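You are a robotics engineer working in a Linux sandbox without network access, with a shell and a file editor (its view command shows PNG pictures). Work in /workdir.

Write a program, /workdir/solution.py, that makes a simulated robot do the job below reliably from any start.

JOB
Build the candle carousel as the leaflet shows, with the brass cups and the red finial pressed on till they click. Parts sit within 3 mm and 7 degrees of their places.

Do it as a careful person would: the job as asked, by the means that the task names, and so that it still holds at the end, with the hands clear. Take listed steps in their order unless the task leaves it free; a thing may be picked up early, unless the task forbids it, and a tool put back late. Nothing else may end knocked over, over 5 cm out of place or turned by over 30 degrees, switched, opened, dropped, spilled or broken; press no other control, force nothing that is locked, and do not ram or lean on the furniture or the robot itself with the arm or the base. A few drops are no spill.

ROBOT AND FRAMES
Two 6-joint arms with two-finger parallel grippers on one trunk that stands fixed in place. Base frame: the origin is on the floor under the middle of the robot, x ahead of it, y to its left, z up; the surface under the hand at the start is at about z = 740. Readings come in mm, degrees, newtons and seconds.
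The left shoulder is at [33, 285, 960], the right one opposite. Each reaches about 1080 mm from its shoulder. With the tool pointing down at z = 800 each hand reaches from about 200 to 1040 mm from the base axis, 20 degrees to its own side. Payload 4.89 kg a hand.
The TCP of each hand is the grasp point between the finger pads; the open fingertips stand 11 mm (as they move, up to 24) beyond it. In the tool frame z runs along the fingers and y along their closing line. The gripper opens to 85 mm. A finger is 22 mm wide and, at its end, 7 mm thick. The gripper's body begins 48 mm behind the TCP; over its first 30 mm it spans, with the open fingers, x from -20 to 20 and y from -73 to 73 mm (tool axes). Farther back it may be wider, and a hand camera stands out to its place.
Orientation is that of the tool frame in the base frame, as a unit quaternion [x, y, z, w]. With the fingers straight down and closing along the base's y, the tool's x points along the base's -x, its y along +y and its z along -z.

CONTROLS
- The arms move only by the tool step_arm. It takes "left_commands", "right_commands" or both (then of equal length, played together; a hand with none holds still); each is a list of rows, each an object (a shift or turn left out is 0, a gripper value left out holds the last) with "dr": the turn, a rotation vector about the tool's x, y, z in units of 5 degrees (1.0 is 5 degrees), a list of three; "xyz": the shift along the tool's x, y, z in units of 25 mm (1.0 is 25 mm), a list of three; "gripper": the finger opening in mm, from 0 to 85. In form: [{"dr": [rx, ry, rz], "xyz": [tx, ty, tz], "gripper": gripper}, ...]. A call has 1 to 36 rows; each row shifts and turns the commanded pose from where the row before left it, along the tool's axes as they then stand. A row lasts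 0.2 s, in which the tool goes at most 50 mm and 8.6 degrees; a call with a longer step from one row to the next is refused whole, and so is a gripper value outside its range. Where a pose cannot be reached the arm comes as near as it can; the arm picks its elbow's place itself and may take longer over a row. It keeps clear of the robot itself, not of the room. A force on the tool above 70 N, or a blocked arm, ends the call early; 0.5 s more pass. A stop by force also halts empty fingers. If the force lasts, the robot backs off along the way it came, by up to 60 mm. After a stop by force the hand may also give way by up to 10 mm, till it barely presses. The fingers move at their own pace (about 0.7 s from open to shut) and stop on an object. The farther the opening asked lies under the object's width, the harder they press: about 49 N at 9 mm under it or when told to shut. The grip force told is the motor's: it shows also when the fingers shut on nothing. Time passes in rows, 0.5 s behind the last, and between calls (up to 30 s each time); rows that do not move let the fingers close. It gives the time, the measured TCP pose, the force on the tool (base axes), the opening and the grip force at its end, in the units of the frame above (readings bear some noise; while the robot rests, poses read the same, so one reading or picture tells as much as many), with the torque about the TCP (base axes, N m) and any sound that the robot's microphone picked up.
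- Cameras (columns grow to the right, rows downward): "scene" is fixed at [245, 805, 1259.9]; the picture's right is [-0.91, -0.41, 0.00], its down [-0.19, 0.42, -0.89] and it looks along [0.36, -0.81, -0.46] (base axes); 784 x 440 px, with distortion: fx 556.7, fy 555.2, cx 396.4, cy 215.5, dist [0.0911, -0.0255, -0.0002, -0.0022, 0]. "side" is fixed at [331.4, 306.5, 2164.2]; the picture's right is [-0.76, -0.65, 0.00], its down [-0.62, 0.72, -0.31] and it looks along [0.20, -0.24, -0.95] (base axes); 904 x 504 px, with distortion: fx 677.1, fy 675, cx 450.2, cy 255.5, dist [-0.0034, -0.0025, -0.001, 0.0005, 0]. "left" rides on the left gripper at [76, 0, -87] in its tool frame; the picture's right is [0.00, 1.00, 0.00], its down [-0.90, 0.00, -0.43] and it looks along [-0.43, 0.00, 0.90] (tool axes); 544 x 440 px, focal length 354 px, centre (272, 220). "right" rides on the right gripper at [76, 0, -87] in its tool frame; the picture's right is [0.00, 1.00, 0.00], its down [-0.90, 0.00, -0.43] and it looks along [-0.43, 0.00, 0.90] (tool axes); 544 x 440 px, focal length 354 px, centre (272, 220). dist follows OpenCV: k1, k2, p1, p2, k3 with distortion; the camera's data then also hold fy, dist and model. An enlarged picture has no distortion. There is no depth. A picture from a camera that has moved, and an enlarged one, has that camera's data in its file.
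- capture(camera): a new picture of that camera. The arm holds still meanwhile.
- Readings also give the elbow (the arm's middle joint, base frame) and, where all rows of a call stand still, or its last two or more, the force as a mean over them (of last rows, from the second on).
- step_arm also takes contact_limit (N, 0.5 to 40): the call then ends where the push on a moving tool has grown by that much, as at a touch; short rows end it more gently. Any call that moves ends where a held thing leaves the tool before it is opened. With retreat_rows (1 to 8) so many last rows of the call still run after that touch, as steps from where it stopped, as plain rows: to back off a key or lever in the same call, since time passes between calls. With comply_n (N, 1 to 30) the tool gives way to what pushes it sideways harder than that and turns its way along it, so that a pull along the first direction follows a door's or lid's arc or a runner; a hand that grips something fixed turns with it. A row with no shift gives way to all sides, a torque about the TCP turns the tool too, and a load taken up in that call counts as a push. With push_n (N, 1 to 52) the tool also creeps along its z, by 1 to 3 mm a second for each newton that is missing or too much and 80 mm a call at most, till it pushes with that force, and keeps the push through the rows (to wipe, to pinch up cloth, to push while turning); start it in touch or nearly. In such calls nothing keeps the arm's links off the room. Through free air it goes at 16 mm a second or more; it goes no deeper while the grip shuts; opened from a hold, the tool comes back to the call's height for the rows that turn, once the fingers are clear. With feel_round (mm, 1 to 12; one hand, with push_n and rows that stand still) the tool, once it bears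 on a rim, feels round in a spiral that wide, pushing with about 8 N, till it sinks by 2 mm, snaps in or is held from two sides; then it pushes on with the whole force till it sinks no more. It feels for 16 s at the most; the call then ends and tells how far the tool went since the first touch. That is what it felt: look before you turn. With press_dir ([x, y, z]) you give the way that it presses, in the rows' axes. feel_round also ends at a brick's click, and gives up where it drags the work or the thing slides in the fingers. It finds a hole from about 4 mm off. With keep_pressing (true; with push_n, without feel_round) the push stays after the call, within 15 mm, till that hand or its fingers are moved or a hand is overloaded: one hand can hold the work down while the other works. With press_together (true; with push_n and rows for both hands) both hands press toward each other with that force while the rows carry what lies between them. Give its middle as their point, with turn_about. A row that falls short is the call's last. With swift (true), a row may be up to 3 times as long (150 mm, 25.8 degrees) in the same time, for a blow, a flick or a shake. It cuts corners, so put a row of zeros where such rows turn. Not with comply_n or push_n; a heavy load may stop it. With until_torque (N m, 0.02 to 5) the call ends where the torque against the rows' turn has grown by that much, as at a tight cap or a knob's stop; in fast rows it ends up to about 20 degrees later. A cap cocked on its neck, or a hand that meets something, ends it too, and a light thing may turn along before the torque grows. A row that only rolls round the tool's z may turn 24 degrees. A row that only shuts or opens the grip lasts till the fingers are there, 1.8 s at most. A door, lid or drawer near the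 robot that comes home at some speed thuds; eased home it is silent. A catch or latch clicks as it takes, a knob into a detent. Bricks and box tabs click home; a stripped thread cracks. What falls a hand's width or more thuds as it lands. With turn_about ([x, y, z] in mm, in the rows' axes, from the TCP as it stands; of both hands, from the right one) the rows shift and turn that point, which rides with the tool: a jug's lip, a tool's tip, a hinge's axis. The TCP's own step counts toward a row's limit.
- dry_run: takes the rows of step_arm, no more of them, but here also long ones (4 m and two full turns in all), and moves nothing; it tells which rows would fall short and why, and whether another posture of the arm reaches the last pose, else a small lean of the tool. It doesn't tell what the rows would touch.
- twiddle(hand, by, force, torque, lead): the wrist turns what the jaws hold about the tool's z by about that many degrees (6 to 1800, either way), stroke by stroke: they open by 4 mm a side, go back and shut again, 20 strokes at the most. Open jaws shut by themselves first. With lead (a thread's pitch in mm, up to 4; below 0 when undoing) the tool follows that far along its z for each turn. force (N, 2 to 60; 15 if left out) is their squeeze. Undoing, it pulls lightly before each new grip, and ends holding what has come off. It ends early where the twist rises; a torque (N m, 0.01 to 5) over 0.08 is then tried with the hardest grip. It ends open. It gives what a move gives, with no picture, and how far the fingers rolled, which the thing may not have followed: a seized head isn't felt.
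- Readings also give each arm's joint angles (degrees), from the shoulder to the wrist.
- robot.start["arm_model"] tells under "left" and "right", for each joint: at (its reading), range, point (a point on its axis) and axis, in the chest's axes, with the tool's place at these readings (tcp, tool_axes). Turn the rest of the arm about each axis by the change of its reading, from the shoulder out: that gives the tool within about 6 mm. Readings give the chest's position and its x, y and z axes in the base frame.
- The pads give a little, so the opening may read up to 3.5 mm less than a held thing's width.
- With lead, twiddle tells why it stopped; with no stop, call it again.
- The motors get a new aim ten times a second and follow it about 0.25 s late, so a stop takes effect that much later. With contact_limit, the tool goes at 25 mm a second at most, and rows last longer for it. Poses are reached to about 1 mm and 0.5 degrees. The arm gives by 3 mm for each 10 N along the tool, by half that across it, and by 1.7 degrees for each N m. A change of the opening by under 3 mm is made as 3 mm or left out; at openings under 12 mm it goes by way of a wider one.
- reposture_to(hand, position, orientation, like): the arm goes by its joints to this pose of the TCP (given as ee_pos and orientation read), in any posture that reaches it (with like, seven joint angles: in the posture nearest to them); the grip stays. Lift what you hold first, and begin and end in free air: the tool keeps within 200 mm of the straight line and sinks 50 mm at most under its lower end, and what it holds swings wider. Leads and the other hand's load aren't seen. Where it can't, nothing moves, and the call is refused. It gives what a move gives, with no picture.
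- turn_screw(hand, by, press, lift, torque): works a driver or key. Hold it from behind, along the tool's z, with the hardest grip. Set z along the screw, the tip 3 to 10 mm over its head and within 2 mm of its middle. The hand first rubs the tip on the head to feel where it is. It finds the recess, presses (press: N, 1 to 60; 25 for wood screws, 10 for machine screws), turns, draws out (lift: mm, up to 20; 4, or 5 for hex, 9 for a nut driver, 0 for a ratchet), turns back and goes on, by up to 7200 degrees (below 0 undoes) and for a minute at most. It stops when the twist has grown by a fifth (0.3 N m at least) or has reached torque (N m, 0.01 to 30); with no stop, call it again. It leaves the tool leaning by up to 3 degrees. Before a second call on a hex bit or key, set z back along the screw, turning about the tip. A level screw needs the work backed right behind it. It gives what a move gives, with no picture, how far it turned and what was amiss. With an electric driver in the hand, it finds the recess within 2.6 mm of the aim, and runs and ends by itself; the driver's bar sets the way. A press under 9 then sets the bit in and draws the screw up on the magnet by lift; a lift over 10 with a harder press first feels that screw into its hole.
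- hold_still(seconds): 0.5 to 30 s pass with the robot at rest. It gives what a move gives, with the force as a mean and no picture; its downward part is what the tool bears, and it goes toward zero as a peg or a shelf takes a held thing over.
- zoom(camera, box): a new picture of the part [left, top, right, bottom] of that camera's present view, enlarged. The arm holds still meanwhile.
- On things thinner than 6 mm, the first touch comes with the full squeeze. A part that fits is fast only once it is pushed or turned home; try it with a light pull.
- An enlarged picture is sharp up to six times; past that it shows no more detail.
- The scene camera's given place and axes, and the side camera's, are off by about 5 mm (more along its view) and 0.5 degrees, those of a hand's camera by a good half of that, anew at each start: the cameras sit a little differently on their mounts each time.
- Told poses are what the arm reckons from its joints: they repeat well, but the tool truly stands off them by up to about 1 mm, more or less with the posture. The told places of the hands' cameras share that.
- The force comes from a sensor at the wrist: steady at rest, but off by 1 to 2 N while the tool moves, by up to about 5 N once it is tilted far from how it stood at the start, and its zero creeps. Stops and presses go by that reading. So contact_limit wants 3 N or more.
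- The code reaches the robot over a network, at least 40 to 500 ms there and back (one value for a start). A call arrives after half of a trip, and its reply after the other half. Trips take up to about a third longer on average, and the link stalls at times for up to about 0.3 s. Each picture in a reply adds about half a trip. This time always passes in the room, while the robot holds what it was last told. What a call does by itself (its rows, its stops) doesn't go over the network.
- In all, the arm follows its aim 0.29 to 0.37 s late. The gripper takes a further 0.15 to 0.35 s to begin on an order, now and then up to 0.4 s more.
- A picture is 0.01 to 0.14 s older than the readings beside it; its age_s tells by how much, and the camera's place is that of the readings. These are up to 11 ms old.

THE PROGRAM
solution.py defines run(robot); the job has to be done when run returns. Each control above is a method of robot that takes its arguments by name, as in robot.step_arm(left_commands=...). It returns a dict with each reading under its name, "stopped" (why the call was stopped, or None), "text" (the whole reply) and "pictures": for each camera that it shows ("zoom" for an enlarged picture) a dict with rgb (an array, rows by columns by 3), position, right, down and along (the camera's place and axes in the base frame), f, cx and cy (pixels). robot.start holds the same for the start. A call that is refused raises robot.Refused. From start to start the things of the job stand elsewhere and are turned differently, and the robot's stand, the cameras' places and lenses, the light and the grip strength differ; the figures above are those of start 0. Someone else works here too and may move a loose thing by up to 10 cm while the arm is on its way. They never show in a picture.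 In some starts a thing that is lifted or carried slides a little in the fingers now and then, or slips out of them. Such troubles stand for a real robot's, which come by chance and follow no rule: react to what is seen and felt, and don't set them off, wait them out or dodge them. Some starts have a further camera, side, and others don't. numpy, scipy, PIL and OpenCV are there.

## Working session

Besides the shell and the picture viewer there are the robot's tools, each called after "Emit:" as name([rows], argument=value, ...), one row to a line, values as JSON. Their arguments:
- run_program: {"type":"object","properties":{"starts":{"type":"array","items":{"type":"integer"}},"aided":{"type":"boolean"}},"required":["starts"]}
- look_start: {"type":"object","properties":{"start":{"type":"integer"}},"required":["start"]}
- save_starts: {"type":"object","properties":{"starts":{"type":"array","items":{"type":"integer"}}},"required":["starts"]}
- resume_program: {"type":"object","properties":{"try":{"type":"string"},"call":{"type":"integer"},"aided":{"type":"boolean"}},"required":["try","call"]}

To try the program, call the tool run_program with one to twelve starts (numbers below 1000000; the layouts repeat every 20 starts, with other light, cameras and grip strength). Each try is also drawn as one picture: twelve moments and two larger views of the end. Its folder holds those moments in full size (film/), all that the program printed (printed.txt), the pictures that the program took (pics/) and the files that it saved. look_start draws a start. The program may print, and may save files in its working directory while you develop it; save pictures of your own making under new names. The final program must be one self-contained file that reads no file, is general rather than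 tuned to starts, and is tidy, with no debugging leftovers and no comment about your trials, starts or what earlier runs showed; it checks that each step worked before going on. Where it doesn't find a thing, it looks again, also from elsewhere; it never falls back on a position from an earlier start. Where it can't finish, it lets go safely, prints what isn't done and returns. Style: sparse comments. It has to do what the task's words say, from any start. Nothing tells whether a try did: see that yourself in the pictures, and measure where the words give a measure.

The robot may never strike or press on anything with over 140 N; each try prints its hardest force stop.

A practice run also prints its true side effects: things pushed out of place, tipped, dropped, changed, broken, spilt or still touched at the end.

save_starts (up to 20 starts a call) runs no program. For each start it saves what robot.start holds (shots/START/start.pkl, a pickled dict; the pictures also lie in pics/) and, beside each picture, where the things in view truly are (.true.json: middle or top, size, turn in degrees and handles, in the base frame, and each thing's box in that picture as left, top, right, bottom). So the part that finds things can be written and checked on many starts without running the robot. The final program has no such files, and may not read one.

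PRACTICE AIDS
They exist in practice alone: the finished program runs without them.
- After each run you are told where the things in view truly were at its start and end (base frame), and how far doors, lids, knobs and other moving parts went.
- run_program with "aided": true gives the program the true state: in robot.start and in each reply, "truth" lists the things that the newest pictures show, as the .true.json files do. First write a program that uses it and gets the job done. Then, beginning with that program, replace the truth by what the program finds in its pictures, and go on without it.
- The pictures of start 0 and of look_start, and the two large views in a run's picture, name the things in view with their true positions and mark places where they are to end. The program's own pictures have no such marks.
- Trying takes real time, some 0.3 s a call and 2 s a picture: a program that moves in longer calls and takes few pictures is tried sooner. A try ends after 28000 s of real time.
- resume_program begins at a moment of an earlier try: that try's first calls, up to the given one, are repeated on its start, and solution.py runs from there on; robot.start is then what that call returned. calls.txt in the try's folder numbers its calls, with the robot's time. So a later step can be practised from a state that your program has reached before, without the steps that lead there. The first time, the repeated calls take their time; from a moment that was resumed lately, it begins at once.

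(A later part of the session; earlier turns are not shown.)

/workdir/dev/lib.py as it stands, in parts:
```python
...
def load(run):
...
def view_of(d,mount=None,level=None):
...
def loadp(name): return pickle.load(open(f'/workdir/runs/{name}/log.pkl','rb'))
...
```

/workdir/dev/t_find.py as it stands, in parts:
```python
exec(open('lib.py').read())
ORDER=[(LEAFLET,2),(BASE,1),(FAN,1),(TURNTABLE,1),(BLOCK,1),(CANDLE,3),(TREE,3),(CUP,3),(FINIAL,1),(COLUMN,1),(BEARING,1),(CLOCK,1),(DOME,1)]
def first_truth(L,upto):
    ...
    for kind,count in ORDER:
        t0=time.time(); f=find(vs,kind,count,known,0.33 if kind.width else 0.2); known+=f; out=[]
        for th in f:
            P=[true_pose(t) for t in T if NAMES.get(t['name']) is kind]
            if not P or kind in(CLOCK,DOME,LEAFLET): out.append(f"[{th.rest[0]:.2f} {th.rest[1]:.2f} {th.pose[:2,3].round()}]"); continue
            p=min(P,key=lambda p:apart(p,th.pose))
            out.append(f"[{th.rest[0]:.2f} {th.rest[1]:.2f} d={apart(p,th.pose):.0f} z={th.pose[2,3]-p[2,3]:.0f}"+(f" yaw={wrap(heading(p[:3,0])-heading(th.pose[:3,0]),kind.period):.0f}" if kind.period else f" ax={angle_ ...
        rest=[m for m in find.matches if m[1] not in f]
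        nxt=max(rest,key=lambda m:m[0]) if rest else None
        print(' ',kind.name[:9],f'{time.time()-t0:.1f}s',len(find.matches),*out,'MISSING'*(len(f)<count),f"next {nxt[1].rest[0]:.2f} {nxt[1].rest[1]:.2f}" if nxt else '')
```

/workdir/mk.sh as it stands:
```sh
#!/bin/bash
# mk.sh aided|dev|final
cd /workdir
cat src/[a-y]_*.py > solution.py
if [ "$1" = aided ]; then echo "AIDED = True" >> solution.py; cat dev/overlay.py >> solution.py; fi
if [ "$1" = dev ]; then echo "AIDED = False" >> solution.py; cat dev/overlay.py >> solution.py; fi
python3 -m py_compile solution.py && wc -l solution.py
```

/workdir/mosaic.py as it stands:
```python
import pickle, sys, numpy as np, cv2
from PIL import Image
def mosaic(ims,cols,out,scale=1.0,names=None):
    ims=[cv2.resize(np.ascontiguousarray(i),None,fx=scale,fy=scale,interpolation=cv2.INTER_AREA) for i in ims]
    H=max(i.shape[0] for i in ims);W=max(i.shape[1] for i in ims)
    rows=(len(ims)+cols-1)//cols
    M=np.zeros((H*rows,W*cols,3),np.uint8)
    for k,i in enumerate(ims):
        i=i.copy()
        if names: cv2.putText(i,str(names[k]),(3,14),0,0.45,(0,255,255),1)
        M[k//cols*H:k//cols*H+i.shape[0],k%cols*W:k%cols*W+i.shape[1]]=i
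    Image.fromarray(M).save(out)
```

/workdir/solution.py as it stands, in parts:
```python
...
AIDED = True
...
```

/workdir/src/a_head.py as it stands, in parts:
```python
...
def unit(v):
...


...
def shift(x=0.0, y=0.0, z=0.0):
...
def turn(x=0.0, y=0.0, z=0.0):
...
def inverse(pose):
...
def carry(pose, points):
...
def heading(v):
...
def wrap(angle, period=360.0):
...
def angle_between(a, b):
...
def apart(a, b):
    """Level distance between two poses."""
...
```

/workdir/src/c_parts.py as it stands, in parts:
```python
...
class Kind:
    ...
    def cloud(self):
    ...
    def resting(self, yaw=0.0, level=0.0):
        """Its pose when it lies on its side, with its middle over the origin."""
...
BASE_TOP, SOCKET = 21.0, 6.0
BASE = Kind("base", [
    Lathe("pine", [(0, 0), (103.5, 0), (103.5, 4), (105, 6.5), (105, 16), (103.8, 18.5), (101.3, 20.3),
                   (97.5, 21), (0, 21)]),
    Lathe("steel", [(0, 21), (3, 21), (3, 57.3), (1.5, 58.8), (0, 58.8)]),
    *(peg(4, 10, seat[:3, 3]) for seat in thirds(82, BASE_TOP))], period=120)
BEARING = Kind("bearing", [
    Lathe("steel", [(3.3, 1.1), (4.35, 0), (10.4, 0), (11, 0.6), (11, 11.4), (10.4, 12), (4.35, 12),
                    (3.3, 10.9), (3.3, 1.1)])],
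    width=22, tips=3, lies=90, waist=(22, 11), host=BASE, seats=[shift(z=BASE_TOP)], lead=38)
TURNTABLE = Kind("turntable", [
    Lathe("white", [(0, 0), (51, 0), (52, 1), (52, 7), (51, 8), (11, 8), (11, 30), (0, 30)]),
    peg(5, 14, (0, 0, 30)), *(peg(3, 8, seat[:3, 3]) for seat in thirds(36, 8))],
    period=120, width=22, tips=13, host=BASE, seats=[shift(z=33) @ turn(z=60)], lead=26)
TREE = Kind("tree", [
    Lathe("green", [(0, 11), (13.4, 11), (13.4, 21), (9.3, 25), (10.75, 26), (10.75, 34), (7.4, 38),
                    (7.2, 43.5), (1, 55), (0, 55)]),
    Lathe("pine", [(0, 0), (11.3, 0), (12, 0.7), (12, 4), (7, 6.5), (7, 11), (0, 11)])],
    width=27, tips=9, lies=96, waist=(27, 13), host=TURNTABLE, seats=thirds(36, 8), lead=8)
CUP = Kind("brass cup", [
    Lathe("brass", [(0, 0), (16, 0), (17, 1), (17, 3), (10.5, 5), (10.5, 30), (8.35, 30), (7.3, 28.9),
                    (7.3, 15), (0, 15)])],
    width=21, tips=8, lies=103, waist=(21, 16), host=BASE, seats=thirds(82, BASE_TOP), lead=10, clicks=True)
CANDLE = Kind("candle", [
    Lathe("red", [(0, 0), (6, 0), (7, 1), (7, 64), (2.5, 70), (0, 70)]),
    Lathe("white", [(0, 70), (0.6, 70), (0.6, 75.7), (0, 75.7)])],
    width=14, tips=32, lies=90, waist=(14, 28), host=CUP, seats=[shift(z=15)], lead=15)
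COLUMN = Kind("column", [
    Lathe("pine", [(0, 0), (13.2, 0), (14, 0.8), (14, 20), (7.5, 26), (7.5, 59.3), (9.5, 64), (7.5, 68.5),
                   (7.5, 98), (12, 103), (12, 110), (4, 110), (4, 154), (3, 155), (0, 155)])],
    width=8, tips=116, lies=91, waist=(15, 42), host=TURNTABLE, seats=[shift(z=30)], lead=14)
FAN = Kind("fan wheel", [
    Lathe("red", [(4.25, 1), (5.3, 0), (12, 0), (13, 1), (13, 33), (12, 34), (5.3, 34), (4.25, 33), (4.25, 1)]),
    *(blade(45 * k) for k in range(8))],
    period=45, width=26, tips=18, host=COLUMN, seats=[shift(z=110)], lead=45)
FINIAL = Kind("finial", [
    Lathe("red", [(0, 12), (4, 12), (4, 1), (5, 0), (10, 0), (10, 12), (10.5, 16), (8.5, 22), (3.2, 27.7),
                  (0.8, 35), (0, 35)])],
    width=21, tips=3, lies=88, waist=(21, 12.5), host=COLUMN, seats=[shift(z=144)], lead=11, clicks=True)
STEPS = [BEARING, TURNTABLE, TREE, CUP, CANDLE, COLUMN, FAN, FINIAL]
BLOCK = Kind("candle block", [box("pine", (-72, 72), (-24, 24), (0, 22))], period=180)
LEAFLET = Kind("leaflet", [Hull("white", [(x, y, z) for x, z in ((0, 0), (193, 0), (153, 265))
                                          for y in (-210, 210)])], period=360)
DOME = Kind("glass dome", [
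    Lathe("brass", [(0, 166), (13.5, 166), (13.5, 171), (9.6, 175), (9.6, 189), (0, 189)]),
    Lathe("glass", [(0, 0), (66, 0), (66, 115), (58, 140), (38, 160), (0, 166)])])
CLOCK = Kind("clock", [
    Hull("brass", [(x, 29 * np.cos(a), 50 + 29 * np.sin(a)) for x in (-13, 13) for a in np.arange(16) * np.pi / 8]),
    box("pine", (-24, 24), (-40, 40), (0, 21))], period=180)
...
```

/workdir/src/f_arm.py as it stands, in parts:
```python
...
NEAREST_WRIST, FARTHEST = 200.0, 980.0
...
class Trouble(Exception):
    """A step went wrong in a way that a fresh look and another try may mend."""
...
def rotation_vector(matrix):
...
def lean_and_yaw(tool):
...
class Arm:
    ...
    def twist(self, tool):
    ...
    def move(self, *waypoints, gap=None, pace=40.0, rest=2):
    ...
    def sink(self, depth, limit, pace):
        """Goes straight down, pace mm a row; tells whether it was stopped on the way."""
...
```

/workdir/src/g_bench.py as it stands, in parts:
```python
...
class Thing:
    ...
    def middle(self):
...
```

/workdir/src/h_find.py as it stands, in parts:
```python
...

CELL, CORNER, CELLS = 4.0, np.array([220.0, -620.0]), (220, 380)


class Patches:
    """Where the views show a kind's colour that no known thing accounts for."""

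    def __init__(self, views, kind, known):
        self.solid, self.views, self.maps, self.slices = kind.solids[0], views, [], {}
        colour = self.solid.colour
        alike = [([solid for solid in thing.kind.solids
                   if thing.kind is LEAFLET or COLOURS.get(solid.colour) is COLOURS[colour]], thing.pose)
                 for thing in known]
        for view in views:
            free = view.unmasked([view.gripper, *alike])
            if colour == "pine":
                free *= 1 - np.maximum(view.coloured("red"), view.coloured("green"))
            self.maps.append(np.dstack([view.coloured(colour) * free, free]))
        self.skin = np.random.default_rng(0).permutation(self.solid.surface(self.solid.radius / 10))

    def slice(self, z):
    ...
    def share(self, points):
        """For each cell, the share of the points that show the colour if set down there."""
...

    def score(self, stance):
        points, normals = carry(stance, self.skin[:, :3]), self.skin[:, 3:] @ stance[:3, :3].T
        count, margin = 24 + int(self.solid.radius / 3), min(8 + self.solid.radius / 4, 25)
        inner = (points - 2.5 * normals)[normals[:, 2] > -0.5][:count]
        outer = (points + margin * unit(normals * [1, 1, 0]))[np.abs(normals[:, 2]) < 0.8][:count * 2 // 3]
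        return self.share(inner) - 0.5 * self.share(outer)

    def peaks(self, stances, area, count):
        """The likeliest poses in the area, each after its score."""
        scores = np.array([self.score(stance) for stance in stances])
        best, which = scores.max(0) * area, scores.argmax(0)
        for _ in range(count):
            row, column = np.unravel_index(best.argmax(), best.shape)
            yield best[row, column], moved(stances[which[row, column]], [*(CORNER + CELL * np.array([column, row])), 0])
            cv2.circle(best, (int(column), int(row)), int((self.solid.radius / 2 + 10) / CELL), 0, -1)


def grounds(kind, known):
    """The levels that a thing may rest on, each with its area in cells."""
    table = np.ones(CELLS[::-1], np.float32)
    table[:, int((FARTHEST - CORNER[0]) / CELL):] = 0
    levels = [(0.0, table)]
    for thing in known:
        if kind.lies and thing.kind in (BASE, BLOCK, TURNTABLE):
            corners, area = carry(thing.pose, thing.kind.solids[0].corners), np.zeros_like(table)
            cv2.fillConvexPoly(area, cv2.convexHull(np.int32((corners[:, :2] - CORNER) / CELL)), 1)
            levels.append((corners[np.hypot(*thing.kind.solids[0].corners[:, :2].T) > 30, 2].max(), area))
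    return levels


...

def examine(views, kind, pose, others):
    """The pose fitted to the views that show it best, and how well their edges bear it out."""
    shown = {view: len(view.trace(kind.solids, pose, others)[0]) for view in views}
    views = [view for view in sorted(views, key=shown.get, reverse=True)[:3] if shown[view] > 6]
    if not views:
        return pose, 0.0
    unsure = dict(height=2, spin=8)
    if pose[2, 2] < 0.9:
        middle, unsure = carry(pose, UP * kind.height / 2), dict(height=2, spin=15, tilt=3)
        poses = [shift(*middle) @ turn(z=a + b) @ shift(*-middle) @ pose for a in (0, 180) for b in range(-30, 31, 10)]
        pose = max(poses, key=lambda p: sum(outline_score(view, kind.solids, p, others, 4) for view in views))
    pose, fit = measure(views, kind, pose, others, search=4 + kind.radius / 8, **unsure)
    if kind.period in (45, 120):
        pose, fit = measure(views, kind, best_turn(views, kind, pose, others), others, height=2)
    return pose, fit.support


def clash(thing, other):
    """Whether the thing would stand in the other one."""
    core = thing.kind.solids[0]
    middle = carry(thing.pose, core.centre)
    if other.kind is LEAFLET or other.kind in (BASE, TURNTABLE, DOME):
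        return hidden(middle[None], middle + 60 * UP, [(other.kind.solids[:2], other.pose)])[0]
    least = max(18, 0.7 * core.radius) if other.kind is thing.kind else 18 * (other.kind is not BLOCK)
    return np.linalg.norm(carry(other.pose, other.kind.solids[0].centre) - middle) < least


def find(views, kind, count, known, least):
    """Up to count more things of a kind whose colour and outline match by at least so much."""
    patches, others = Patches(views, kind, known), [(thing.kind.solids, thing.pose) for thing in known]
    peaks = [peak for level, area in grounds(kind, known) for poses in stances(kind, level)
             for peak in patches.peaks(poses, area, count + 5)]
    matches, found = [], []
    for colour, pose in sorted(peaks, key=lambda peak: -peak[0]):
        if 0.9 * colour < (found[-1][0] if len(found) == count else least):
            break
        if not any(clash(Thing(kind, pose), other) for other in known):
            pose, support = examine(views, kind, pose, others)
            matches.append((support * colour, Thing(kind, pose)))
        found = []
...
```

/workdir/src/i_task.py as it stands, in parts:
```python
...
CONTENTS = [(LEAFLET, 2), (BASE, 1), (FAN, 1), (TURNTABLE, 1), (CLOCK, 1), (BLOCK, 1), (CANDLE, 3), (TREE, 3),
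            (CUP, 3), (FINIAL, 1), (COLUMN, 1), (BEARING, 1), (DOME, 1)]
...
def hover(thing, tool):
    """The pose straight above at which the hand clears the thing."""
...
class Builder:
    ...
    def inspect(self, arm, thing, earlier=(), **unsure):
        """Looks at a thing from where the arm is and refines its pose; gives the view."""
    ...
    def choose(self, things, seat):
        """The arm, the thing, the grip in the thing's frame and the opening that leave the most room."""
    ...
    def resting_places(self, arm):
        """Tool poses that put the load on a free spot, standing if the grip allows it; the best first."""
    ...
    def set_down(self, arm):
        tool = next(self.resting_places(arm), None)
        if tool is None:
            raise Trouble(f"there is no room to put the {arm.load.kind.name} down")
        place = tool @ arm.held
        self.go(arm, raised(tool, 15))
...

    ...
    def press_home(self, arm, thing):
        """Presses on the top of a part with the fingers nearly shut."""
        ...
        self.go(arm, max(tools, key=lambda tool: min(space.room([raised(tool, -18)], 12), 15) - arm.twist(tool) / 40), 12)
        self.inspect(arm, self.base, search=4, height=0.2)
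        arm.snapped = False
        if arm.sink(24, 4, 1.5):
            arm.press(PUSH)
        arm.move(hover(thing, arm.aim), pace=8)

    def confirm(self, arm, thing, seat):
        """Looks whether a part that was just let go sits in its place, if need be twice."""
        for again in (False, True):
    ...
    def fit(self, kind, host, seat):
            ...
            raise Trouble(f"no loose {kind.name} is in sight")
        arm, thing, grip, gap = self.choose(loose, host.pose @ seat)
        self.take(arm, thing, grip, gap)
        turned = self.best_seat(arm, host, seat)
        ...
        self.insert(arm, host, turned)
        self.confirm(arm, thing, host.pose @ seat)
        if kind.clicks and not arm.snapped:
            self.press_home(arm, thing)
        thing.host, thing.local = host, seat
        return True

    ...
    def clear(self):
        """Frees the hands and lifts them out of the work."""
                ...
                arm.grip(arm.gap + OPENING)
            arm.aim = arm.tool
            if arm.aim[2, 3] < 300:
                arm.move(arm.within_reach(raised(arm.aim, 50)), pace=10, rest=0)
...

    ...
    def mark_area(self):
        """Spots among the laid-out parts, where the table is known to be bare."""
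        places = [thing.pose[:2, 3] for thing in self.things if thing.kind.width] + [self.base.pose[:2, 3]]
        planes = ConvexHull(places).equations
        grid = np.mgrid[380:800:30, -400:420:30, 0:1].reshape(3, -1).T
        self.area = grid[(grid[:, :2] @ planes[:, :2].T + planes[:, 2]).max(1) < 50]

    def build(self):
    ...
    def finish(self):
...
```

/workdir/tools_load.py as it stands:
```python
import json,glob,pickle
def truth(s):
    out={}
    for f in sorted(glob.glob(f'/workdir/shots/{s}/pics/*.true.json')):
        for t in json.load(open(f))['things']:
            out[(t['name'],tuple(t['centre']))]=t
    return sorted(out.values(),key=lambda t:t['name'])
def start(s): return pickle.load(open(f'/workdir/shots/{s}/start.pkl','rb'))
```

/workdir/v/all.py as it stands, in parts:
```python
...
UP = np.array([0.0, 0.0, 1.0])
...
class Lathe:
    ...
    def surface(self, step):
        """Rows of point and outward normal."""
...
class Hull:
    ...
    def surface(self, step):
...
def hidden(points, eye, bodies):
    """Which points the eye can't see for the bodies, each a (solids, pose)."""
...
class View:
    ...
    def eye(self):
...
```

```bash
cd /workdir; python3 - <<'EOF'
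p='/workdir/src/h_find.py'; s=open(p).read()
a=s.index('def grounds'); b=s.index('def examine')
s=s[:a]+'''def cells_under(points):
    area = np.zeros(CELLS[::-1], np.float32)
    return cv2.fillConvexPoly(area, cv2.convexHull(np.int32((points[:, :2] - CORNER) / CELL + 0.5)), 1)


def stances(kind, known):
    """Sets of poses, one for each way that a thing may rest, each with the cells where it may."""
    table = cells_under(np.array([(x, y) for x in (0, FARTHEST) for y in (-2000, 2000)]))
    yaws = range(0, 180, 15) if kind.period == 180 else [0]
    yield [turn(z=yaw) @ shift(z=SOCKET * (kind is CANDLE)) for yaw in yaws], table
    if kind.lies:
        yield [kind.resting(yaw) for yaw in range(0, 360, 20)], table
    for thing in known:
        if kind.lies and thing.kind in TOPS:
            level = thing.pose[2, 3] + TOPS[thing.kind]
            area = cells_under(carry(thing.pose, thing.kind.solids[0].corners))
            yield [kind.resting(yaw, level) for yaw in range(0, 360, 20)], area
            if kind is not CANDLE:
                yield [shift(z=level)], area
        if thing.kind is kind.host and (thing.host or thing.kind is BASE):
            for seat in kind.seats:
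                seat = thing.pose @ seat
                yield [shift(z=seat[2, 3])], cells_under(seat[None, :3, 3])


'''+s[b:]
s=s.replace('''    if other.kind is LEAFLET or other.kind in (BASE, TURNTABLE, DOME):
        return hidden(middle[None], middle + 60 * UP, [(other.kind.solids[:2], other.pose)])[0]''','''    if other.kind in (LEAFLET, BASE, TURNTABLE):
        return hidden(middle[None], middle + 300 * UP, [(other.kind.solids[:1], other.pose)])[0]''')
s=s.replace('''    peaks = [peak for level, area in grounds(kind, known) for poses in stances(kind, level)
             for peak in patches.peaks(poses, area, count + 5)]''','''    peaks = [peak for poses, area in stances(kind, known) for peak in patches.peaks(poses, area, count + 5)]''')
s=s.replace('''(220, 380)
''','''(220, 380)
TOPS = {BASE: BASE_TOP, BLOCK: 22.0, TURNTABLE: 8.0}
''')
open(p,'w').write(s)

p='/workdir/src/i_task.py'; s=open(p).read()
s=s.replace('''        self.inspect(arm, self.base, search=4, height=0.2)
        arm.snapped = False
        if arm.sink(24''','''        if arm.sink(24''')
s=s.replace('''            arm.aim = arm.tool
            if arm.aim[2''','''            if arm.aim[2''')
s=s.replace('''        arm, thing, grip, gap = self.choose(loose, host.pose @ seat)
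''','''        in_the_way = [thing for thing in loose if apart(thing.pose, self.base.pose) < BASE.radius + 10]
        arm, thing, grip, gap = self.choose(in_the_way or loose, host.pose @ seat)
''')
s=s.replace('''        self.confirm(arm, thing, host.pose @ seat)
        if kind.clicks and not arm.snapped:
            self.press_home(arm, thing)
''','''        if not arm.snapped:
            self.confirm(arm, thing, host.pose @ seat)
            if kind.clicks:
                self.press_home(arm, thing)
''')
s=s.replace('''        arm.move(hover(thing, arm.aim), pace=8)
''','''        arm.move(hover(thing, arm.aim), pace=8)
        if not arm.snapped:
            raise Trouble(f"the {thing.kind.name} does not click")
''')
s=s.replace('''        tool = next(self.resting_places(arm), None)
        if tool is None:
            raise Trouble(f"there is no room to put the {arm.load.kind.name} down")
''','''        tool = next(self.resting_places(arm), arm.load.pose @ inverse(arm.held))
''')
s=s.replace('''        places = [thing.pose[:2, 3] for thing in self.things if thing.kind.width] + [self.base.pose[:2, 3]]
        planes = ConvexHull(places).equations
''','''        parts = [thing for thing in self.things if thing.kind.width] + [self.base]
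        planes = ConvexHull(np.concatenate([thing.cloud[::9, :2] for thing in parts])).equations
''').replace(".max(1) < 50]",".max(1) < 25]")
open(p,'w').write(s)
EOF
cat > dev/overlay.py <<'EOF'


# ================================================================ development overlay
import pickle, time, traceback, builtins
np.set_printoptions(suppress=True, precision=2, linewidth=200)
NAMES={'carousel base':BASE,'steel bearing':BEARING,'white turntable':TURNTABLE,'wooden fir tree':TREE,'brass candle cup':CUP,'small red candle':CANDLE,'turned column':COLUMN,'fan wheel':FAN,'red finial':FINIAL,'candle block':BLOCK,'clear dome':DOME,'clock head':CLOCK,'carousel leaflet':LEAFLET}
LOG={'views':[],'notes':[],'truth':[]}
OUT=open('log.txt','w'); LAST={}
def say(*a): builtins.print(*a,file=OUT,flush=True)
def note(*a): say(f"#{B.robot.n}", *a)
def print(*a):
    note('TROUBLE', *a); builtins.print(f"#{B.robot.n}", str(a[0]).replace('Looking again: ', '').split('; the comm')[0][:110])
class Spy:
    def __init__(self, robot):
        self.robot, self.start, self.Refused, self.n, self.truth = robot, robot.start, robot.Refused, 0, list(robot.start.get('truth', []))
        LOG['truth'].append((0, self.truth))
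    def __getattr__(self, name):
        def call(**kw):
            self.n += 1
            r = getattr(self.robot, name)(**kw)
            if r.get('truth'): self.truth = r['truth']; LOG['truth'].append((self.n, r['truth']))
            if name == 'step_arm':
                side = 'left' if 'left_commands' in kw else 'right'
                opts = {k: v for k, v in kw.items() if 'commands' not in k}
                extra = {k: v for k, v in r.items() if k not in ('text', 'pictures', 'truth', 'stopped', 'time_s') and not k.startswith(('left', 'right', 'chest', 'stopped'))}
                say(f"  #{self.n} t={r['time_s']} {side[0]} {len(kw[side + '_commands'])}r", opts or '', r[side + '_ee_pos'], 'F', r.get(side + '_mean force', r[side + '_force']), 'g', r[side + '_finger_gap'], r[side + '_finger_force'], (r['stopped'] or '').replace('the force on the tool changed by as much as was asked','TOUCH').split('; the commanded pose now')[0], extra or '')
            elif r.get('heard'): say(f"  #{self.n} heard", r['heard'])
            return r
        return call
def wrap_method(cls, name):
    def deco(f):
        old = getattr(cls, name) if cls else globals()[name]
        new = lambda *a, **k: f(old, *a, **k)
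        setattr(cls, name, new) if cls else globals().__setitem__(name, new)
    return deco
@wrap_method(Arm, 'look')
def _(old, self, *a, **k):
    v = old(self, *a, **k)
    LOG['views'].append(dict(n=self.robot.n, side=self.side, gap=v.gap, picture=v.picture, mount=self.mount, level=self.level,
        things=[(t.kind.name, t.pose, bool(t.host)) for t in B.things], load=self.load and (self.load.kind.name, self.held)))
    if not a: LOG['views'][-1]['tag'] = 'survey'
    LAST['view'] = v
    return v
def nearest_truth(kind, pose):
    ts = [t for t in B.robot.truth if NAMES.get(t['name']) is kind]
    if not ts: return ''
    c = carry(pose, UP * {CANDLE: 35}.get(kind, kind.height / 2))
    t = min(ts, key=lambda t: np.linalg.norm(np.array(t['centre']) - [0, 0, 740] - c))
    return f"| true-est {(np.array(t['centre']) - [0, 0, 740] - c).round(1)} tilt {t['tilt']}"
@wrap_method(None, 'fit_body')
def _(old, *a, **k):
    LAST['fit'] = fit = old(*a, **k); LAST.setdefault('fits', []).append(fit); return fit
@wrap_method(Builder, 'inspect')
def _(old, self, arm, thing, *a, **k):
    try: return old(self, arm, thing, *a, **k)
    finally:
        fit = LAST['fit']
        note(f"inspect {thing.kind.name} at {thing.pose[:3,3].round(1)} x={fit.x.round(1)} s={fit.support:.2f} n={fit.count}", nearest_truth(thing.kind, thing.pose))
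@wrap_method(Builder, 'check_hold')
def _(old, self, arm):
    LAST['fits'] = []; slid = None
    try: slid = old(self, arm); return slid
    finally:
        fit = max(LAST['fits'], key=lambda f: f.support)
        note(f"hold {arm.load.kind.name}{' SLID' * bool(slid)} x={fit.x.round(1)} sd={fit.spread.round(1)} s={fit.support:.2f}/{len(LAST['fits'])} held={arm.held[:3,3].round(1)} {angle_between(-arm.held[:3,2], UP):.0f}", nearest_truth(arm.load.kind, LAST['view'].tool @ arm.held))
@wrap_method(Builder, 'calibrate')
def _(old, self, arm):
    r = old(self, arm)
    note(f"calibrated {arm.side} level={arm.level:.2f} mount={arm.mount[:3,3]} {rotation_vector(arm.mount)} s={LAST['fit'].support:.2f}"); return r
@wrap_method(Builder, 'insert')
def _(old, self, arm, host, seat):
    LAST['seat'] = host, seat
    try: return old(self, arm, host, seat)
    finally: LAST['seat'] = None
@wrap_method(Arm, 'press')
def _(old, self, force):
    def off(): return (self.tool - LAST['seat'][0].pose @ LAST['seat'][1] @ inverse(self.held))[:3, 3].round(1) if LAST.get('seat') else ''
    before = off(); old(self, force)
    note(f"press {force} off {before} -> {off()}", 'snapped' * self.snapped)
@wrap_method(Builder, 'take')
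def _(old, self, arm, thing, grip, gap):
    note(f"take {thing.kind.name} {arm.side} lean={np.linalg.norm(lean_and_yaw(thing.pose @ grip)[0]):.0f} twist={arm.twist(thing.pose @ grip):.0f} gap={gap}")
    return old(self, arm, thing, grip, gap)
@wrap_method(Builder, 'set_down')
def _(old, self, arm):
    note('set_down'); return old(self, arm)
@wrap_method(None, 'examine')
def _(old, views, kind, pose, others):
    pose, support = old(views, kind, pose, others); LAST['seen'].append((pose, support)); return pose, support
@wrap_method(None, 'find')
def _(old, views, kind, count, known, least):
    LAST['seen'] = []; found = old(views, kind, count, known, least)
    def text(pose, s): return f"[{s:.2f} {pose[:3,3].round().astype(int)} {angle_between(pose[:3,2],UP):.0f}]"
    mine = [(p, s) for p, s in LAST['seen'] if any(p is t.local for t in found)]
    rest = sorted([(p, s) for p, s in LAST['seen'] if not any(p is t.local for t in found)], key=lambda m: -m[1])[:1]
    note(f"find {kind.name} {len(found)}/{count}", *[text(*m) for m in mine], 'next', *[text(*m) for m in rest])
    return found
def verdict(robot):
    ts = {}
    for camera in ('scene', 'left', 'right', 'side'):
        with suppress(Exception):
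            for t in robot.capture(camera=camera).get('truth', []): ts[t['name'], tuple(t['centre'])] = t
    ts = list(ts.values()); LOG['end'] = ts
    base = [t for t in ts if t['name'] == 'carousel base']
    if not base: return
    origin = shift(*base[0]['centre'][:2]) @ turn(z=base[0]['yaw'] + 90); worst = []
    def seats(kind): return [origin] if kind is BASE else [h @ s for h in seats(kind.host) for s in kind.seats]
    for t in ts:
        kind = NAMES.get(t['name'])
        if kind in STEPS:
            p = np.array([*t['centre'][:2], t['foot_top_z'][0] - 740])
            s = min(seats(kind), key=lambda s: np.linalg.norm(s[:3, 3] - p))
            yaw = wrap(t['yaw'] + {TURNTABLE: 30}.get(kind, 0) - heading(s[:3, 0]), kind.period) if kind.period else 0
            note('end', kind.name, (p - s[:3, 3]).round(1), 'tilt', t['tilt'], f'yaw {yaw:.0f}')
            worst.append((np.linalg.norm(p - s[:3, 3]), t['tilt'], abs(yaw)))
    builtins.print('VERDICT', len(worst), np.max(worst, 0).round(1))
def run(robot):
    global B
    t0 = time.process_time()
    B = Builder(Spy(robot))
    try:
        try: B.build()
        except Trouble as trouble: print(f"Giving up: {trouble}")
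        B.finish()
    except Exception: traceback.print_exc(file=OUT); builtins.print(traceback.format_exc()[-160:])
    if AIDED: verdict(robot)
    say('cpu', round(time.process_time() - t0), 'pictures', len(LOG['views'])); OUT.close()
    pickle.dump(LOG, open('log.pkl', 'wb'))
EOF
./mk.sh aided; cd dev; python3 - <<'EOF'
s=open('t_find.py').read()
s=s.replace("ORDER=[(LEAFLET,2),(BASE,1),(FAN,1),(TURNTABLE,1),(BLOCK,1),(CANDLE,3),(TREE,3),(CUP,3),(FINIAL,1),(COLUMN,1),(BEARING,1),(CLOCK,1),(DOME,1)]",'''ORDER=CONTENTS
SEEN_=[]; _ex=examine
def examine(*a):
    r=_ex(*a); SEEN_.append(r); return r''')
s=s.replace("t0=time.time(); f=find(vs,kind,count,known,0.33 if kind.width else 0.2); known+=f; out=[]","t0=time.time(); SEEN_.clear(); f=find(vs,kind,count,known,0.33 if kind.width else 0.15); known+=f; out=[]\n        for th in f: th.s=[s for p,s in SEEN_ if p is th.local][0]")
s=s.replace("{th.rest[0]:.2f} {th.rest[1]:.2f}","{th.s:.2f}")
s=s.replace("rest=[m for m in find.matches if m[1] not in f]","rest=[s for p,s in SEEN_ if not any(p is t.local for t in f)]").replace("nxt=max(rest,key=lambda m:m[0]) if rest else None","nxt=max(rest) if rest else None").replace("len(find.matches)","len(SEEN_)").replace("{nxt[1].rest[0]:.2f} {nxt[1].rest[1]:.2f}","{nxt:.2f}")
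open('t_find.py','w').write(s)
EOF
(python3 t_find.py raw 009_start101 009_start102 > /tmp/a.txt &  python3 t_find.py cal 009_start103 009_start104 > /tmp/b.txt; wait); cat /tmp/a.txt /tmp/b.txt | grep -v "fan w\|turnt\|tree\|finial\|column"
```

```text
1608 solution.py
== 009_start101
  leaflet 3.3s 7 [0.97 [815. 621.]] [0.49 [903. 332.]]  next 0.53
  base 1.3s 1 [0.88 d=2 z=3 yaw=-1]  
  clock 1.0s 1 [0.80 [517. 396.]]  
  candle bl 0.7s 1 [0.95 d=1 z=0 yaw=-1]  
  candle 2.5s 5 [0.70 d=2 z=-0] [0.73 d=2 z=0] [0.60 d=2 z=0]  next 0.28
  brass cup 4.8s 15 [0.72 d=2 z=0] [0.73 d=2 z=1] [0.71 d=3 z=1]  next 0.69
  bearing 3.5s 10 [0.95 d=1 z=1]  next 0.70
  glass dom 0.9s 6 [0.44 [696. 431.]]  next 0.28
== 009_start102
  leaflet 3.0s 4 [0.79 [818. -30.]] [0.84 [819. 670.]]  next 0.31
  base 1.2s 1 [0.75 d=4 z=-2 yaw=-0]  
  clock 1.1s 1 [0.75 [520. 445.]]  
  candle bl 0.9s 1 [0.75 d=2 z=-0 yaw=-2]  
  candle 2.4s 3 [0.86 d=1 z=-0] [0.75 d=5 z=-0] [0.76 d=1 z=0]  
  brass cup 3.9s 16 [0.73 d=3 z=-0] [0.74 d=1 z=-0] [0.71 d=1 z=0]  next 0.58
  bearing 2.1s 2 [0.94 d=1 z=0]  next 0.57
  glass dom 0.8s 6 [0.41 [698. 482.]]  next 0.23
== 009_start103
  leaflet 3.1s 7 [0.74 [817.  22.]] MISSING next 0.51
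  base 1.3s 1 [0.87 d=1 z=-1 yaw=0]  
  clock 1.2s 1 [0.76 [519. 495.]]  
  candle bl 1.0s 1 [0.92 d=1 z=1 yaw=0]  
  candle 2.8s 3 [0.89 d=1 z=-0] [0.94 d=1 z=-0] [0.84 d=1 z=-0]  
  brass cup 4.0s 14 [0.84 d=1 z=0] [0.85 d=1 z=-0] [0.85 d=1 z=-1]  next 0.63
  bearing 2.2s 2 [0.89 d=1 z=-1]  next 0.61
  glass dom 1.0s 6 [0.47 [694. 533.]]  next 0.25
== 009_start104
  leaflet 3.0s 5 [0.98 [919. -29.]] [0.55 [898. 669.]]  next 0.51
  base 1.3s 1 [0.88 d=0 z=0 yaw=-0]  
  clock 1.4s 6 [0.49 [624. 447.]]  next 0.39
  candle bl 0.9s 2 [0.81 d=1 z=1 yaw=0]  next 0.31
  candle 2.5s 3 [0.89 d=1 z=0] [0.89 d=0 z=-0] [0.82 d=1 z=-0]  
  brass cup 4.5s 13 [0.84 d=1 z=0] [0.86 d=1 z=1] [0.85 d=1 z=0]  next 0.61
  bearing 2.2s 2 [0.92 d=1 z=0]  next 0.65
  glass dom 0.7s 3 [0.49 [799. 482.]]  next 0.17
```

```bash
cd /workdir/dev; cat > t1.py <<'EOF'
exec(open('lib.py').read())
ims=[]
for run in ('009_start101','009_start103'):
    L=loadp(run)
    vs=[view_of(d,np.eye(4),740) for d in L['views'] if d.get('tag')=='survey'][:6]
    P=Patches(vs,LEAFLET,[])
    sc=P.score(np.eye(4))
    for i in (1,2,5): ims.append(np.dstack([np.uint8(255*P.maps[i][...,0])]*3)//2+vs[i].rgb//2)
    ims.append(cv2.resize(np.dstack([np.uint8(255*np.clip(sc.T*1.5,0,1))]*3),(544,315)))
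    for c,p in P.peaks([np.eye(4)],1,6):
        q,s=examine(vs,LEAFLET,p,[]); print(run,f'{c:.2f}',p[:2,3],q[:3,3].round(),f'{heading(q[:3,0]):.1f} {s:.2f}')
mosaic(ims,4,'/workdir/v/a.png',0.6)
EOF
python3 t1.py
```

```text
009_start101 0.44 [ 812. -188.] [ 813. -199.    0.] -2.5 0.28
009_start101 0.39 [804. 620.] [815. 621.   3.] 0.3 0.97
009_start101 0.37 [904. 332.] [903. 332.   0.] 1.1 0.49
009_start101 0.35 [808.  12.] [812.  29.   0.] 3.0 0.42
009_start101 0.33 [ 888. -332.] [ 896. -328.    1.] -1.9 0.33
009_start101 0.29 [940. -68.] [937. -75.  -0.] -11.6 0.15
009_start103 0.42 [792.  28.] [809.  18.   0.] 0.6 0.69
009_start103 0.37 [ 908. -160.] [ 901. -164.   -0.] 1.5 0.30
009_start103 0.37 [908. 464.] [912. 461.   0.] 9.0 0.20
009_start103 0.36 [684. 704.] [672. 713.  -0.] 2.0 0.21
009_start103 0.32 [804. 196.] [811. 177.  -0.] -2.0 0.34
009_start103 0.32 [ 888. -316.] [ 869. -315.   -1.] 3.0 0.18
```

View /workdir/v/a.png

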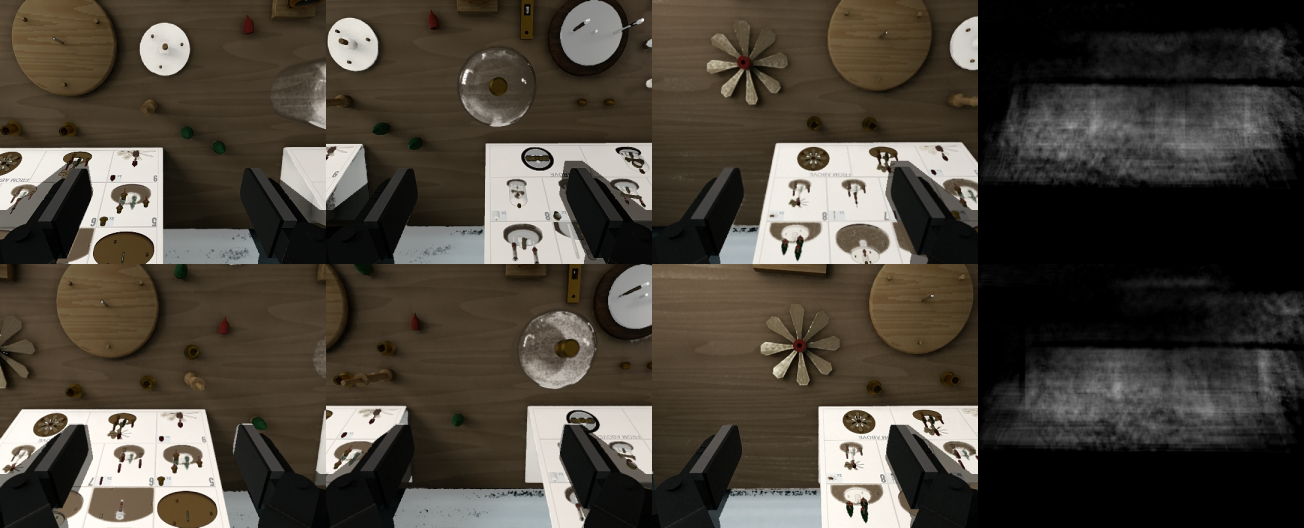

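```bash
cd /workdir; python3 - <<'EOF'
p='/workdir/src/h_find.py'; s=open(p).read()
a=s.index('    def score(self'); b=s.index('    def peaks')
s=s[:a]+'''    def score(self, stance):
        inner, outer = probes(self.kind, stance)
        return self.share(inner) - 0.5 * self.share(outer)

'''+s[b:]
s=s.replace('''class Patches:''','''def probes(kind, stance):
    """Points that should show a kind's colour, and points round them that should not."""
    if kind is LEAFLET:
        ys = np.linspace(-200, 200, 12)
        return ([(5 + 0.58 * z, y, z) for y in ys for z in (3, 12, 45)],
                [(-10, y, 0) for y in ys] + [(x, y, 0) for x in (5, 15, 25) for y in (-245, -225, 225, 245)])
    solid = kind.solids[0]
    skin = np.random.default_rng(0).permutation(solid.surface(solid.radius / 10))
    points, normals = carry(stance, skin[:, :3]), skin[:, 3:] @ stance[:3, :3].T
    count, margin = 24 + int(solid.radius / 3), min(8 + solid.radius / 4, 25)
    return ((points - 2.5 * normals)[normals[:, 2] > -0.5][:count],
            (points + margin * unit(normals * [1, 1, 0]))[np.abs(normals[:, 2]) < 0.8][:count * 2 // 3])


class Patches:''')
s=s.replace('''        self.solid, self.views, self.maps, self.slices = kind.solids[0], views, [], {}
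        colour = self.solid.colour
''','''        self.kind, self.views, self.maps, self.slices = kind, views, [], {}
        colour = kind.solids[0].colour
''').replace('''        self.skin = np.random.default_rng(0).permutation(self.solid.surface(self.solid.radius / 10))
''','').replace("int((self.solid.radius / 2 + 10) / CELL)","int((min(self.kind.solids[0].radius, 80) / 2 + 10) / CELL)")
s=s.replace('''    unsure = dict(height=2, spin=8)
''','''    unsure = dict(height=2, spin=1 if kind is LEAFLET else 8)
''')
open(p,'w').write(s)
EOF
cd dev; cat > t1.py <<'EOF'
exec(open('lib.py').read())
for run in ('005_start19','008_start0','009_start101','009_start102','009_start103','009_start104'):
    L=loadp(run); S=[d for d in L['views'] if d.get('tag')=='survey']
    for k in range(0,min(len(S),12)-5,6):
      vs=[view_of(d,np.eye(4),740) for d in S[k:k+6]]
      P=Patches(vs,LEAFLET,[]); out=[]
      for c,p in P.peaks([np.eye(4)],1,4):
        q,s=examine(vs,LEAFLET,p,[]); out.append(f'[{c:.2f} {s:.2f} {p[:2,3]} {q[:2,3].round()}]')
      print(run,*out, [t.pose[:2,3].round() for t in find(vs,LEAFLET,2,[],0.15)])
EOF
python3 t1.py
```

```text
008_start0 [0.77 0.82 [912.  20.] [917.  18.]] [0.63 0.91 [924. 708.] [917. 716.]] [0.62 0.45 [1004.   28.] [1016.   22.]] [0.59 0.17 [1060.   20.] [1056.   31.]] [array([917.,  18.]), array([917., 716.])]
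009_start101 [0.84 0.95 [812. -76.] [817. -79.]] [0.78 0.96 [824. 616.] [816. 621.]] [0.66 0.62 [1032.  312.] [1027.  315.]] [0.65 0.65 [812.  -4.] [818. -17.]] [array([817., -79.]), array([816., 621.])]
009_start101 [0.83 0.88 [816. -76.] [818. -78.]] [0.79 0.82 [816. 628.] [816. 621.]] [0.65 0.52 [812. 576.] [817. 578.]] [0.64 0.68 [ 816. -152.] [ 818. -152.]] [array([818., -78.]), array([816., 621.])]
009_start102 [0.86 0.80 [816. -28.] [818. -30.]] [0.77 0.84 [820. 660.] [819. 670.]] [0.68 0.65 [1040.  396.] [1030.  396.]] [0.64 0.61 [1032.  348.] [1029.  346.]] [array([818., -30.]), array([819., 670.])]
009_start102 [0.85 0.74 [816. -32.] [822. -31.]] [0.74 0.94 [824. 660.] [820. 670.]] [0.64 0.47 [820.  16.] [822.  16.]] [0.61 0.68 [1036.  320.] [1030.  319.]] [array([820., 670.]), array([822., -31.])]
009_start103 [0.83 0.75 [812.  20.] [814.  18.]] [0.72 0.82 [812. 712.] [813. 719.]] [0.68 0.59 [1028.  424.] [1021.  424.]] [0.63 0.46 [812. -52.] [814. -42.]] [array([814.,  18.]), array([813., 719.])]
009_start103 [0.81 0.74 [812.  16.] [816.  18.]] [0.72 0.87 [808. 712.] [813. 719.]] [0.63 0.48 [812. -56.] [811. -64.]] [0.62 0.76 [1024.  392.] [1020.  390.]] [array([813., 719.]), array([816.,  18.])]
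009_start104 [0.75 0.81 [916. -20.] [922. -28.]] [0.64 0.93 [924. 664.] [921. 671.]] [0.62 0.80 [1008.  -24.] [1023.  -20.]] [0.61 0.16 [1064.  -32.] [1059.  -33.]] [array([922., -28.]), array([921., 671.])]
009_start104 [0.76 0.84 [916. -32.] [922. -30.]] [0.64 0.98 [924. 668.] [922. 670.]] [0.61 0.51 [972. -24.] [961. -30.]] [0.60 0.64 [920.  16.] [922.  16.]] [array([922., -30.]), array([922., 670.])]
```

```bash
cd /workdir; python3 - <<'EOF'
p='/workdir/src/h_find.py'; s=open(p).read()
s=s.replace('''    core = thing.kind.solids[0]
''','''    if thing.kind is other.kind is LEAFLET:
        return apart(thing.pose, other.pose) < 400
    core = thing.kind.solids[0]
''')
open(p,'w').write(s)
EOF
./mk.sh aided
```

```text
1620 solution.py
```

Emit:
run_program(starts=[101,102,103,104], aided=true)

```text
start 101: the program ran to its end; ended at 1685 s after 643 calls; force stops 0; side effects: none; picture: runs/010_start101/film.png
truly, at the start (base frame, mm): carousel base middle [595.0, -70.0, 769.0], turned -92.0 degrees; steel bearing middle [431.0, -78.0, 746.0], turned 138.0 degrees; white turntable middle [606.0, 136.0, 762.0], turned -45.0 degrees; wooden fir tree middle [814.0, 255.0, 767.0], turned 21.0 degrees; wooden fir tree middle [780.0, 184.0, 767.0], turned -26.0 degrees; wooden fir tree middle [417.0, -139.0, 767.0], turned -45.0 degrees; turned column middle [722.0, 105.0, 817.0], turned 81.0 degrees; fan wheel middle [644.0, -344.0, 757.0], turned 4.0 degrees; small red candle middle [452.0, -265.0, 781.0], turned 108.0 degrees; small red candle middle [466.0, -308.0, 781.0], turned 108.0 degrees; small red candle middle [480.0, -350.0, 781.0], turned 108.0 degrees; red finial middle [558.0, 305.0, 751.0], turned 11.0 degrees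; brass candle cup middle [492.0, 181.0, 755.0], turned -39.0 degrees; brass candle cup middle [774.0, -80.0, 755.0], turned 111.0 degrees; brass candle cup middle [772.0, -204.0, 755.0], turned 171.0 degrees; clock head middle [520.0, 395.0, 783.0], turned -90.0 degrees
truly, at the end (base frame, mm): carousel base middle [594.0, -70.0, 769.0], turned -91.0 degrees; white turntable middle [594.0, -70.0, 795.0], turned -91.0 degrees; wooden fir tree middle [611.0, -101.0, 808.0], turned -26.0 degrees; wooden fir tree middle [558.0, -68.0, 808.0], turned -28.0 degrees; wooden fir tree middle [613.0, -39.0, 808.0], turned -16.0 degrees; turned column middle [594.0, -70.0, 880.0], turned 65.0 degrees; fan wheel middle [593.0, -69.0, 930.0], turned 57.0 degrees; small red candle middle [676.0, -72.0, 811.0], turned 152.0 degrees; small red candle middle [552.0, -140.0, 811.0], turned 121.0 degrees; small red candle middle [555.0, 2.0, 811.0], turned -178.0 degrees; red finial middle [594.0, -70.0, 965.0], turned -17.0 degrees; brass candle cup middle [676.0, -71.0, 776.0], turned -22.0 degrees; brass candle cup middle [552.0, -140.0, 776.0], turned 127.0 degrees; brass candle cup middle [555.0, 2.0, 776.0], turned -107.0 degrees; clock head middle [520.0, 395.0, 783.0], turned -90.0 degrees; brass bridge middle [540.0, 495.0, 745.0], turned -180.0 degrees
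#70 the right arm did not get there (stopped in row 5 (right hand): the held thing left the tool
#100 the right arm did not get there (stopped in row 4 (right hand): the held thing left the tool
#213 the turntable does not go on
#347 the left arm did not get there (stopped in row 16 (left hand): the held thing left the tool
#404 the right arm did not get there (stopped in row 6 (right hand): the held thing left the tool
VERDICT 14 [1.4 0.  2. ]

start 102: the program ran to its end; ended at 1086 s after 421 calls; force stops 0; side effects: none; picture: runs/010_start102/film.png
truly, at the start (base frame, mm): carousel base middle [602.0, -47.0, 769.0], turned -89.0 degrees; steel bearing middle [672.0, 175.0, 746.0], turned -29.0 degrees; white turntable middle [491.0, 177.0, 762.0], turned 86.0 degrees; wooden fir tree middle [744.0, 149.0, 767.0], turned 100.0 degrees; wooden fir tree middle [607.0, 288.0, 767.0], turned 3.0 degrees; wooden fir tree middle [426.0, 37.0, 767.0], turned 154.0 degrees; turned column middle [677.0, 96.0, 817.0], turned 106.0 degrees; fan wheel middle [689.0, -283.0, 757.0], turned -163.0 degrees; small red candle middle [393.0, -163.0, 781.0], turned 61.0 degrees; small red candle middle [371.0, -203.0, 781.0], turned 61.0 degrees; small red candle middle [350.0, -242.0, 781.0], turned 61.0 degrees; red finial middle [603.0, 134.0, 751.0], turned -19.0 degrees; brass candle cup middle [778.0, 56.0, 755.0], turned -23.0 degrees; brass candle cup middle [748.0, -16.0, 755.0], turned 101.0 degrees; brass candle cup middle [743.0, -77.0, 755.0], turned -175.0 degrees; clock head middle [520.0, 445.0, 783.0], turned -90.0 degrees
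truly, at the end (base frame, mm): carousel base middle [602.0, -47.0, 769.0], turned -89.0 degrees; white turntable middle [602.0, -47.0, 795.0], turned 32.0 degrees; wooden fir tree middle [621.0, -77.0, 808.0], turned 79.0 degrees; wooden fir tree middle [566.0, -48.0, 808.0], turned -25.0 degrees; wooden fir tree middle [618.0, -15.0, 808.0], turned -130.0 degrees; turned column middle [601.0, -47.0, 880.0], turned 94.0 degrees; fan wheel middle [602.0, -47.0, 930.0], turned -117.0 degrees; small red candle middle [562.0, -119.0, 811.0], turned 63.0 degrees; small red candle middle [560.0, 23.0, 811.0], turned 63.0 degrees; small red candle middle [684.0, -46.0, 811.0], turned 63.0 degrees; red finial middle [601.0, -47.0, 965.0], turned -12.0 degrees; brass candle cup middle [562.0, -118.0, 776.0], turned -69.0 degrees; brass candle cup middle [560.0, 24.0, 776.0], turned 173.0 degrees; brass candle cup middle [684.0, -46.0, 776.0], turned 179.0 degrees; clock head middle [520.0, 445.0, 783.0], turned -90.0 degrees; brass bridge middle [540.0, 545.0, 745.0], turned -180.0 degrees
VERDICT 14 [1.5 0.  2. ]

start 103: the program ran to its end; ended at 980 s after 444 calls; force stops 0; side effects: none; picture: runs/010_start103/film.png
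truly, at the start (base frame, mm): carousel base middle [595.0, 20.0, 769.0], turned -90.0 degrees; steel bearing middle [398.0, 6.0, 746.0], turned -38.0 degrees; white turntable middle [460.0, 284.0, 762.0], turned 90.0 degrees; wooden fir tree middle [846.0, 350.0, 767.0], turned -104.0 degrees; wooden fir tree middle [530.0, 171.0, 767.0], turned 90.0 degrees; wooden fir tree middle [416.0, 127.0, 767.0], turned -70.0 degrees; turned column middle [746.0, 196.0, 817.0], turned 102.0 degrees; fan wheel middle [682.0, -230.0, 757.0], turned 94.0 degrees; small red candle middle [517.0, -201.0, 781.0], turned 86.0 degrees; small red candle middle [514.0, -246.0, 781.0], turned 86.0 degrees; small red candle middle [510.0, -291.0, 781.0], turned 86.0 degrees; red finial middle [632.0, 265.0, 751.0], turned -2.0 degrees; brass candle cup middle [756.0, 99.0, 755.0], turned 106.0 degrees; brass candle cup middle [774.0, -66.0, 755.0], turned -20.0 degrees; brass candle cup middle [688.0, 198.0, 755.0], turned 150.0 degrees; candle block middle [514.0, -246.0, 751.0], turned 86.0 degrees
truly, at the end (base frame, mm): carousel base middle [595.0, 20.0, 769.0], turned -90.0 degrees; white turntable middle [595.0, 21.0, 795.0], turned 32.0 degrees; wooden fir tree middle [614.0, -10.0, 808.0], turned -148.0 degrees; wooden fir tree middle [559.0, 19.0, 808.0], turned 92.0 degrees; wooden fir tree middle [611.0, 53.0, 808.0], turned -8.0 degrees; turned column middle [595.0, 21.0, 880.0], turned 72.0 degrees; fan wheel middle [595.0, 21.0, 930.0], turned 105.0 degrees; small red candle middle [555.0, -51.0, 811.0], turned 103.0 degrees; small red candle middle [554.0, 91.0, 811.0], turned 75.0 degrees; small red candle middle [677.0, 21.0, 811.0], turned 71.0 degrees;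 red finial middle [595.0, 21.0, 966.0], turned -35.0 degrees; brass candle cup middle [677.0, 21.0, 776.0], turned 88.0 degrees; brass candle cup middle [554.0, 91.0, 776.0], turned 56.0 degrees; brass candle cup middle [554.0, -51.0, 776.0], turned 106.0 degrees; clock head middle [520.0, 495.0, 783.0], turned -90.0 degrees; slotted block middle [520.0, 495.0, 748.0], turned 90.0 degrees
VERDICT 14 [2.7 0.  2. ]

start 104: the program ran to its end; ended at 1551 s after 603 calls; force stops 0; side effects: none; picture: runs/010_start104/film.png
truly, at the start (base frame, mm): carousel base middle [660.0, 4.0, 769.0], turned -95.0 degrees; steel bearing middle [723.0, 146.0, 746.0], turned -82.0 degrees; white turntable middle [567.0, 257.0, 762.0], turned -88.0 degrees; wooden fir tree middle [892.0, 223.0, 767.0], turned 132.0 degrees; wooden fir tree middle [645.0, 345.0, 767.0], turned 48.0 degrees; wooden fir tree middle [672.0, 240.0, 767.0], turned 29.0 degrees; turned column middle [859.0, 1.0, 817.0], turned 54.0 degrees; fan wheel middle [772.0, -331.0, 757.0], turned -163.0 degrees; small red candle middle [595.0, -247.0, 781.0], turned 100.0 degrees; small red candle middle [602.0, -291.0, 781.0], turned 100.0 degrees; small red candle middle [610.0, -336.0, 781.0], turned 100.0 degrees; red finial middle [746.0, 216.0, 751.0], turned 161.0 degrees; brass candle cup middle [773.0, 282.0, 755.0], turned -164.0 degrees; brass candle cup middle [839.0, 75.0, 755.0], turned 77.0 degrees; brass candle cup middle [822.0, -181.0, 755.0], turned 178.0 degrees; clock head middle [620.0, 445.0, 783.0], turned -90.0 degrees
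truly, at the end (base frame, mm): carousel base middle [659.0, 4.0, 769.0], turned -95.0 degrees; white turntable middle [660.0, 5.0, 795.0], turned -93.0 degrees; wooden fir tree middle [676.0, -28.0, 808.0], turned 72.0 degrees; wooden fir tree middle [679.0, 35.0, 808.0], turned 100.0 degrees; wooden fir tree middle [624.0, 7.0, 808.0], turned 10.0 degrees; turned column middle [659.0, 5.0, 880.0], turned 52.0 degrees; fan wheel middle [659.0, 5.0, 930.0], turned -124.0 degrees; small red candle middle [613.0, -63.0, 811.0], turned 127.0 degrees; small red candle middle [625.0, 79.0, 811.0], turned 170.0 degrees; small red candle middle [742.0, -3.0, 811.0], turned 168.0 degrees; red finial middle [722.0, 179.0, 750.0], turned -84.0 degrees; brass candle cup middle [741.0, -2.0, 776.0], turned 176.0 degrees; brass candle cup middle [613.0, -63.0, 776.0], turned 132.0 degrees; brass candle cup middle [625.0, 79.0, 776.0], turned -112.0 degrees; clock head middle [620.0, 445.0, 783.0], turned -90.0 degrees; brass bridge middle [640.0, 545.0, 745.0], turned -180.0 degrees
#403 the left arm did not get there (stopped in row 12 (left hand): the held thing left the tool
#420 the left arm has no clear way
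#437 the finial is not where it was
#455 the finial is not where it was
#473 the finial is not where it was
#491 the finial is not where it was
#509 the finial is not where it was
#527 the finial is not where it was
#545 the finial is not where it was
#563 the finial is not where it was
#581 the finial is not where it was
#597 the left arm has no clear way
#597 Giving up: it has been tried too often
#599 Not fitted: 1 x finial
VERDICT 14 [284.3 108.    2. ]
```

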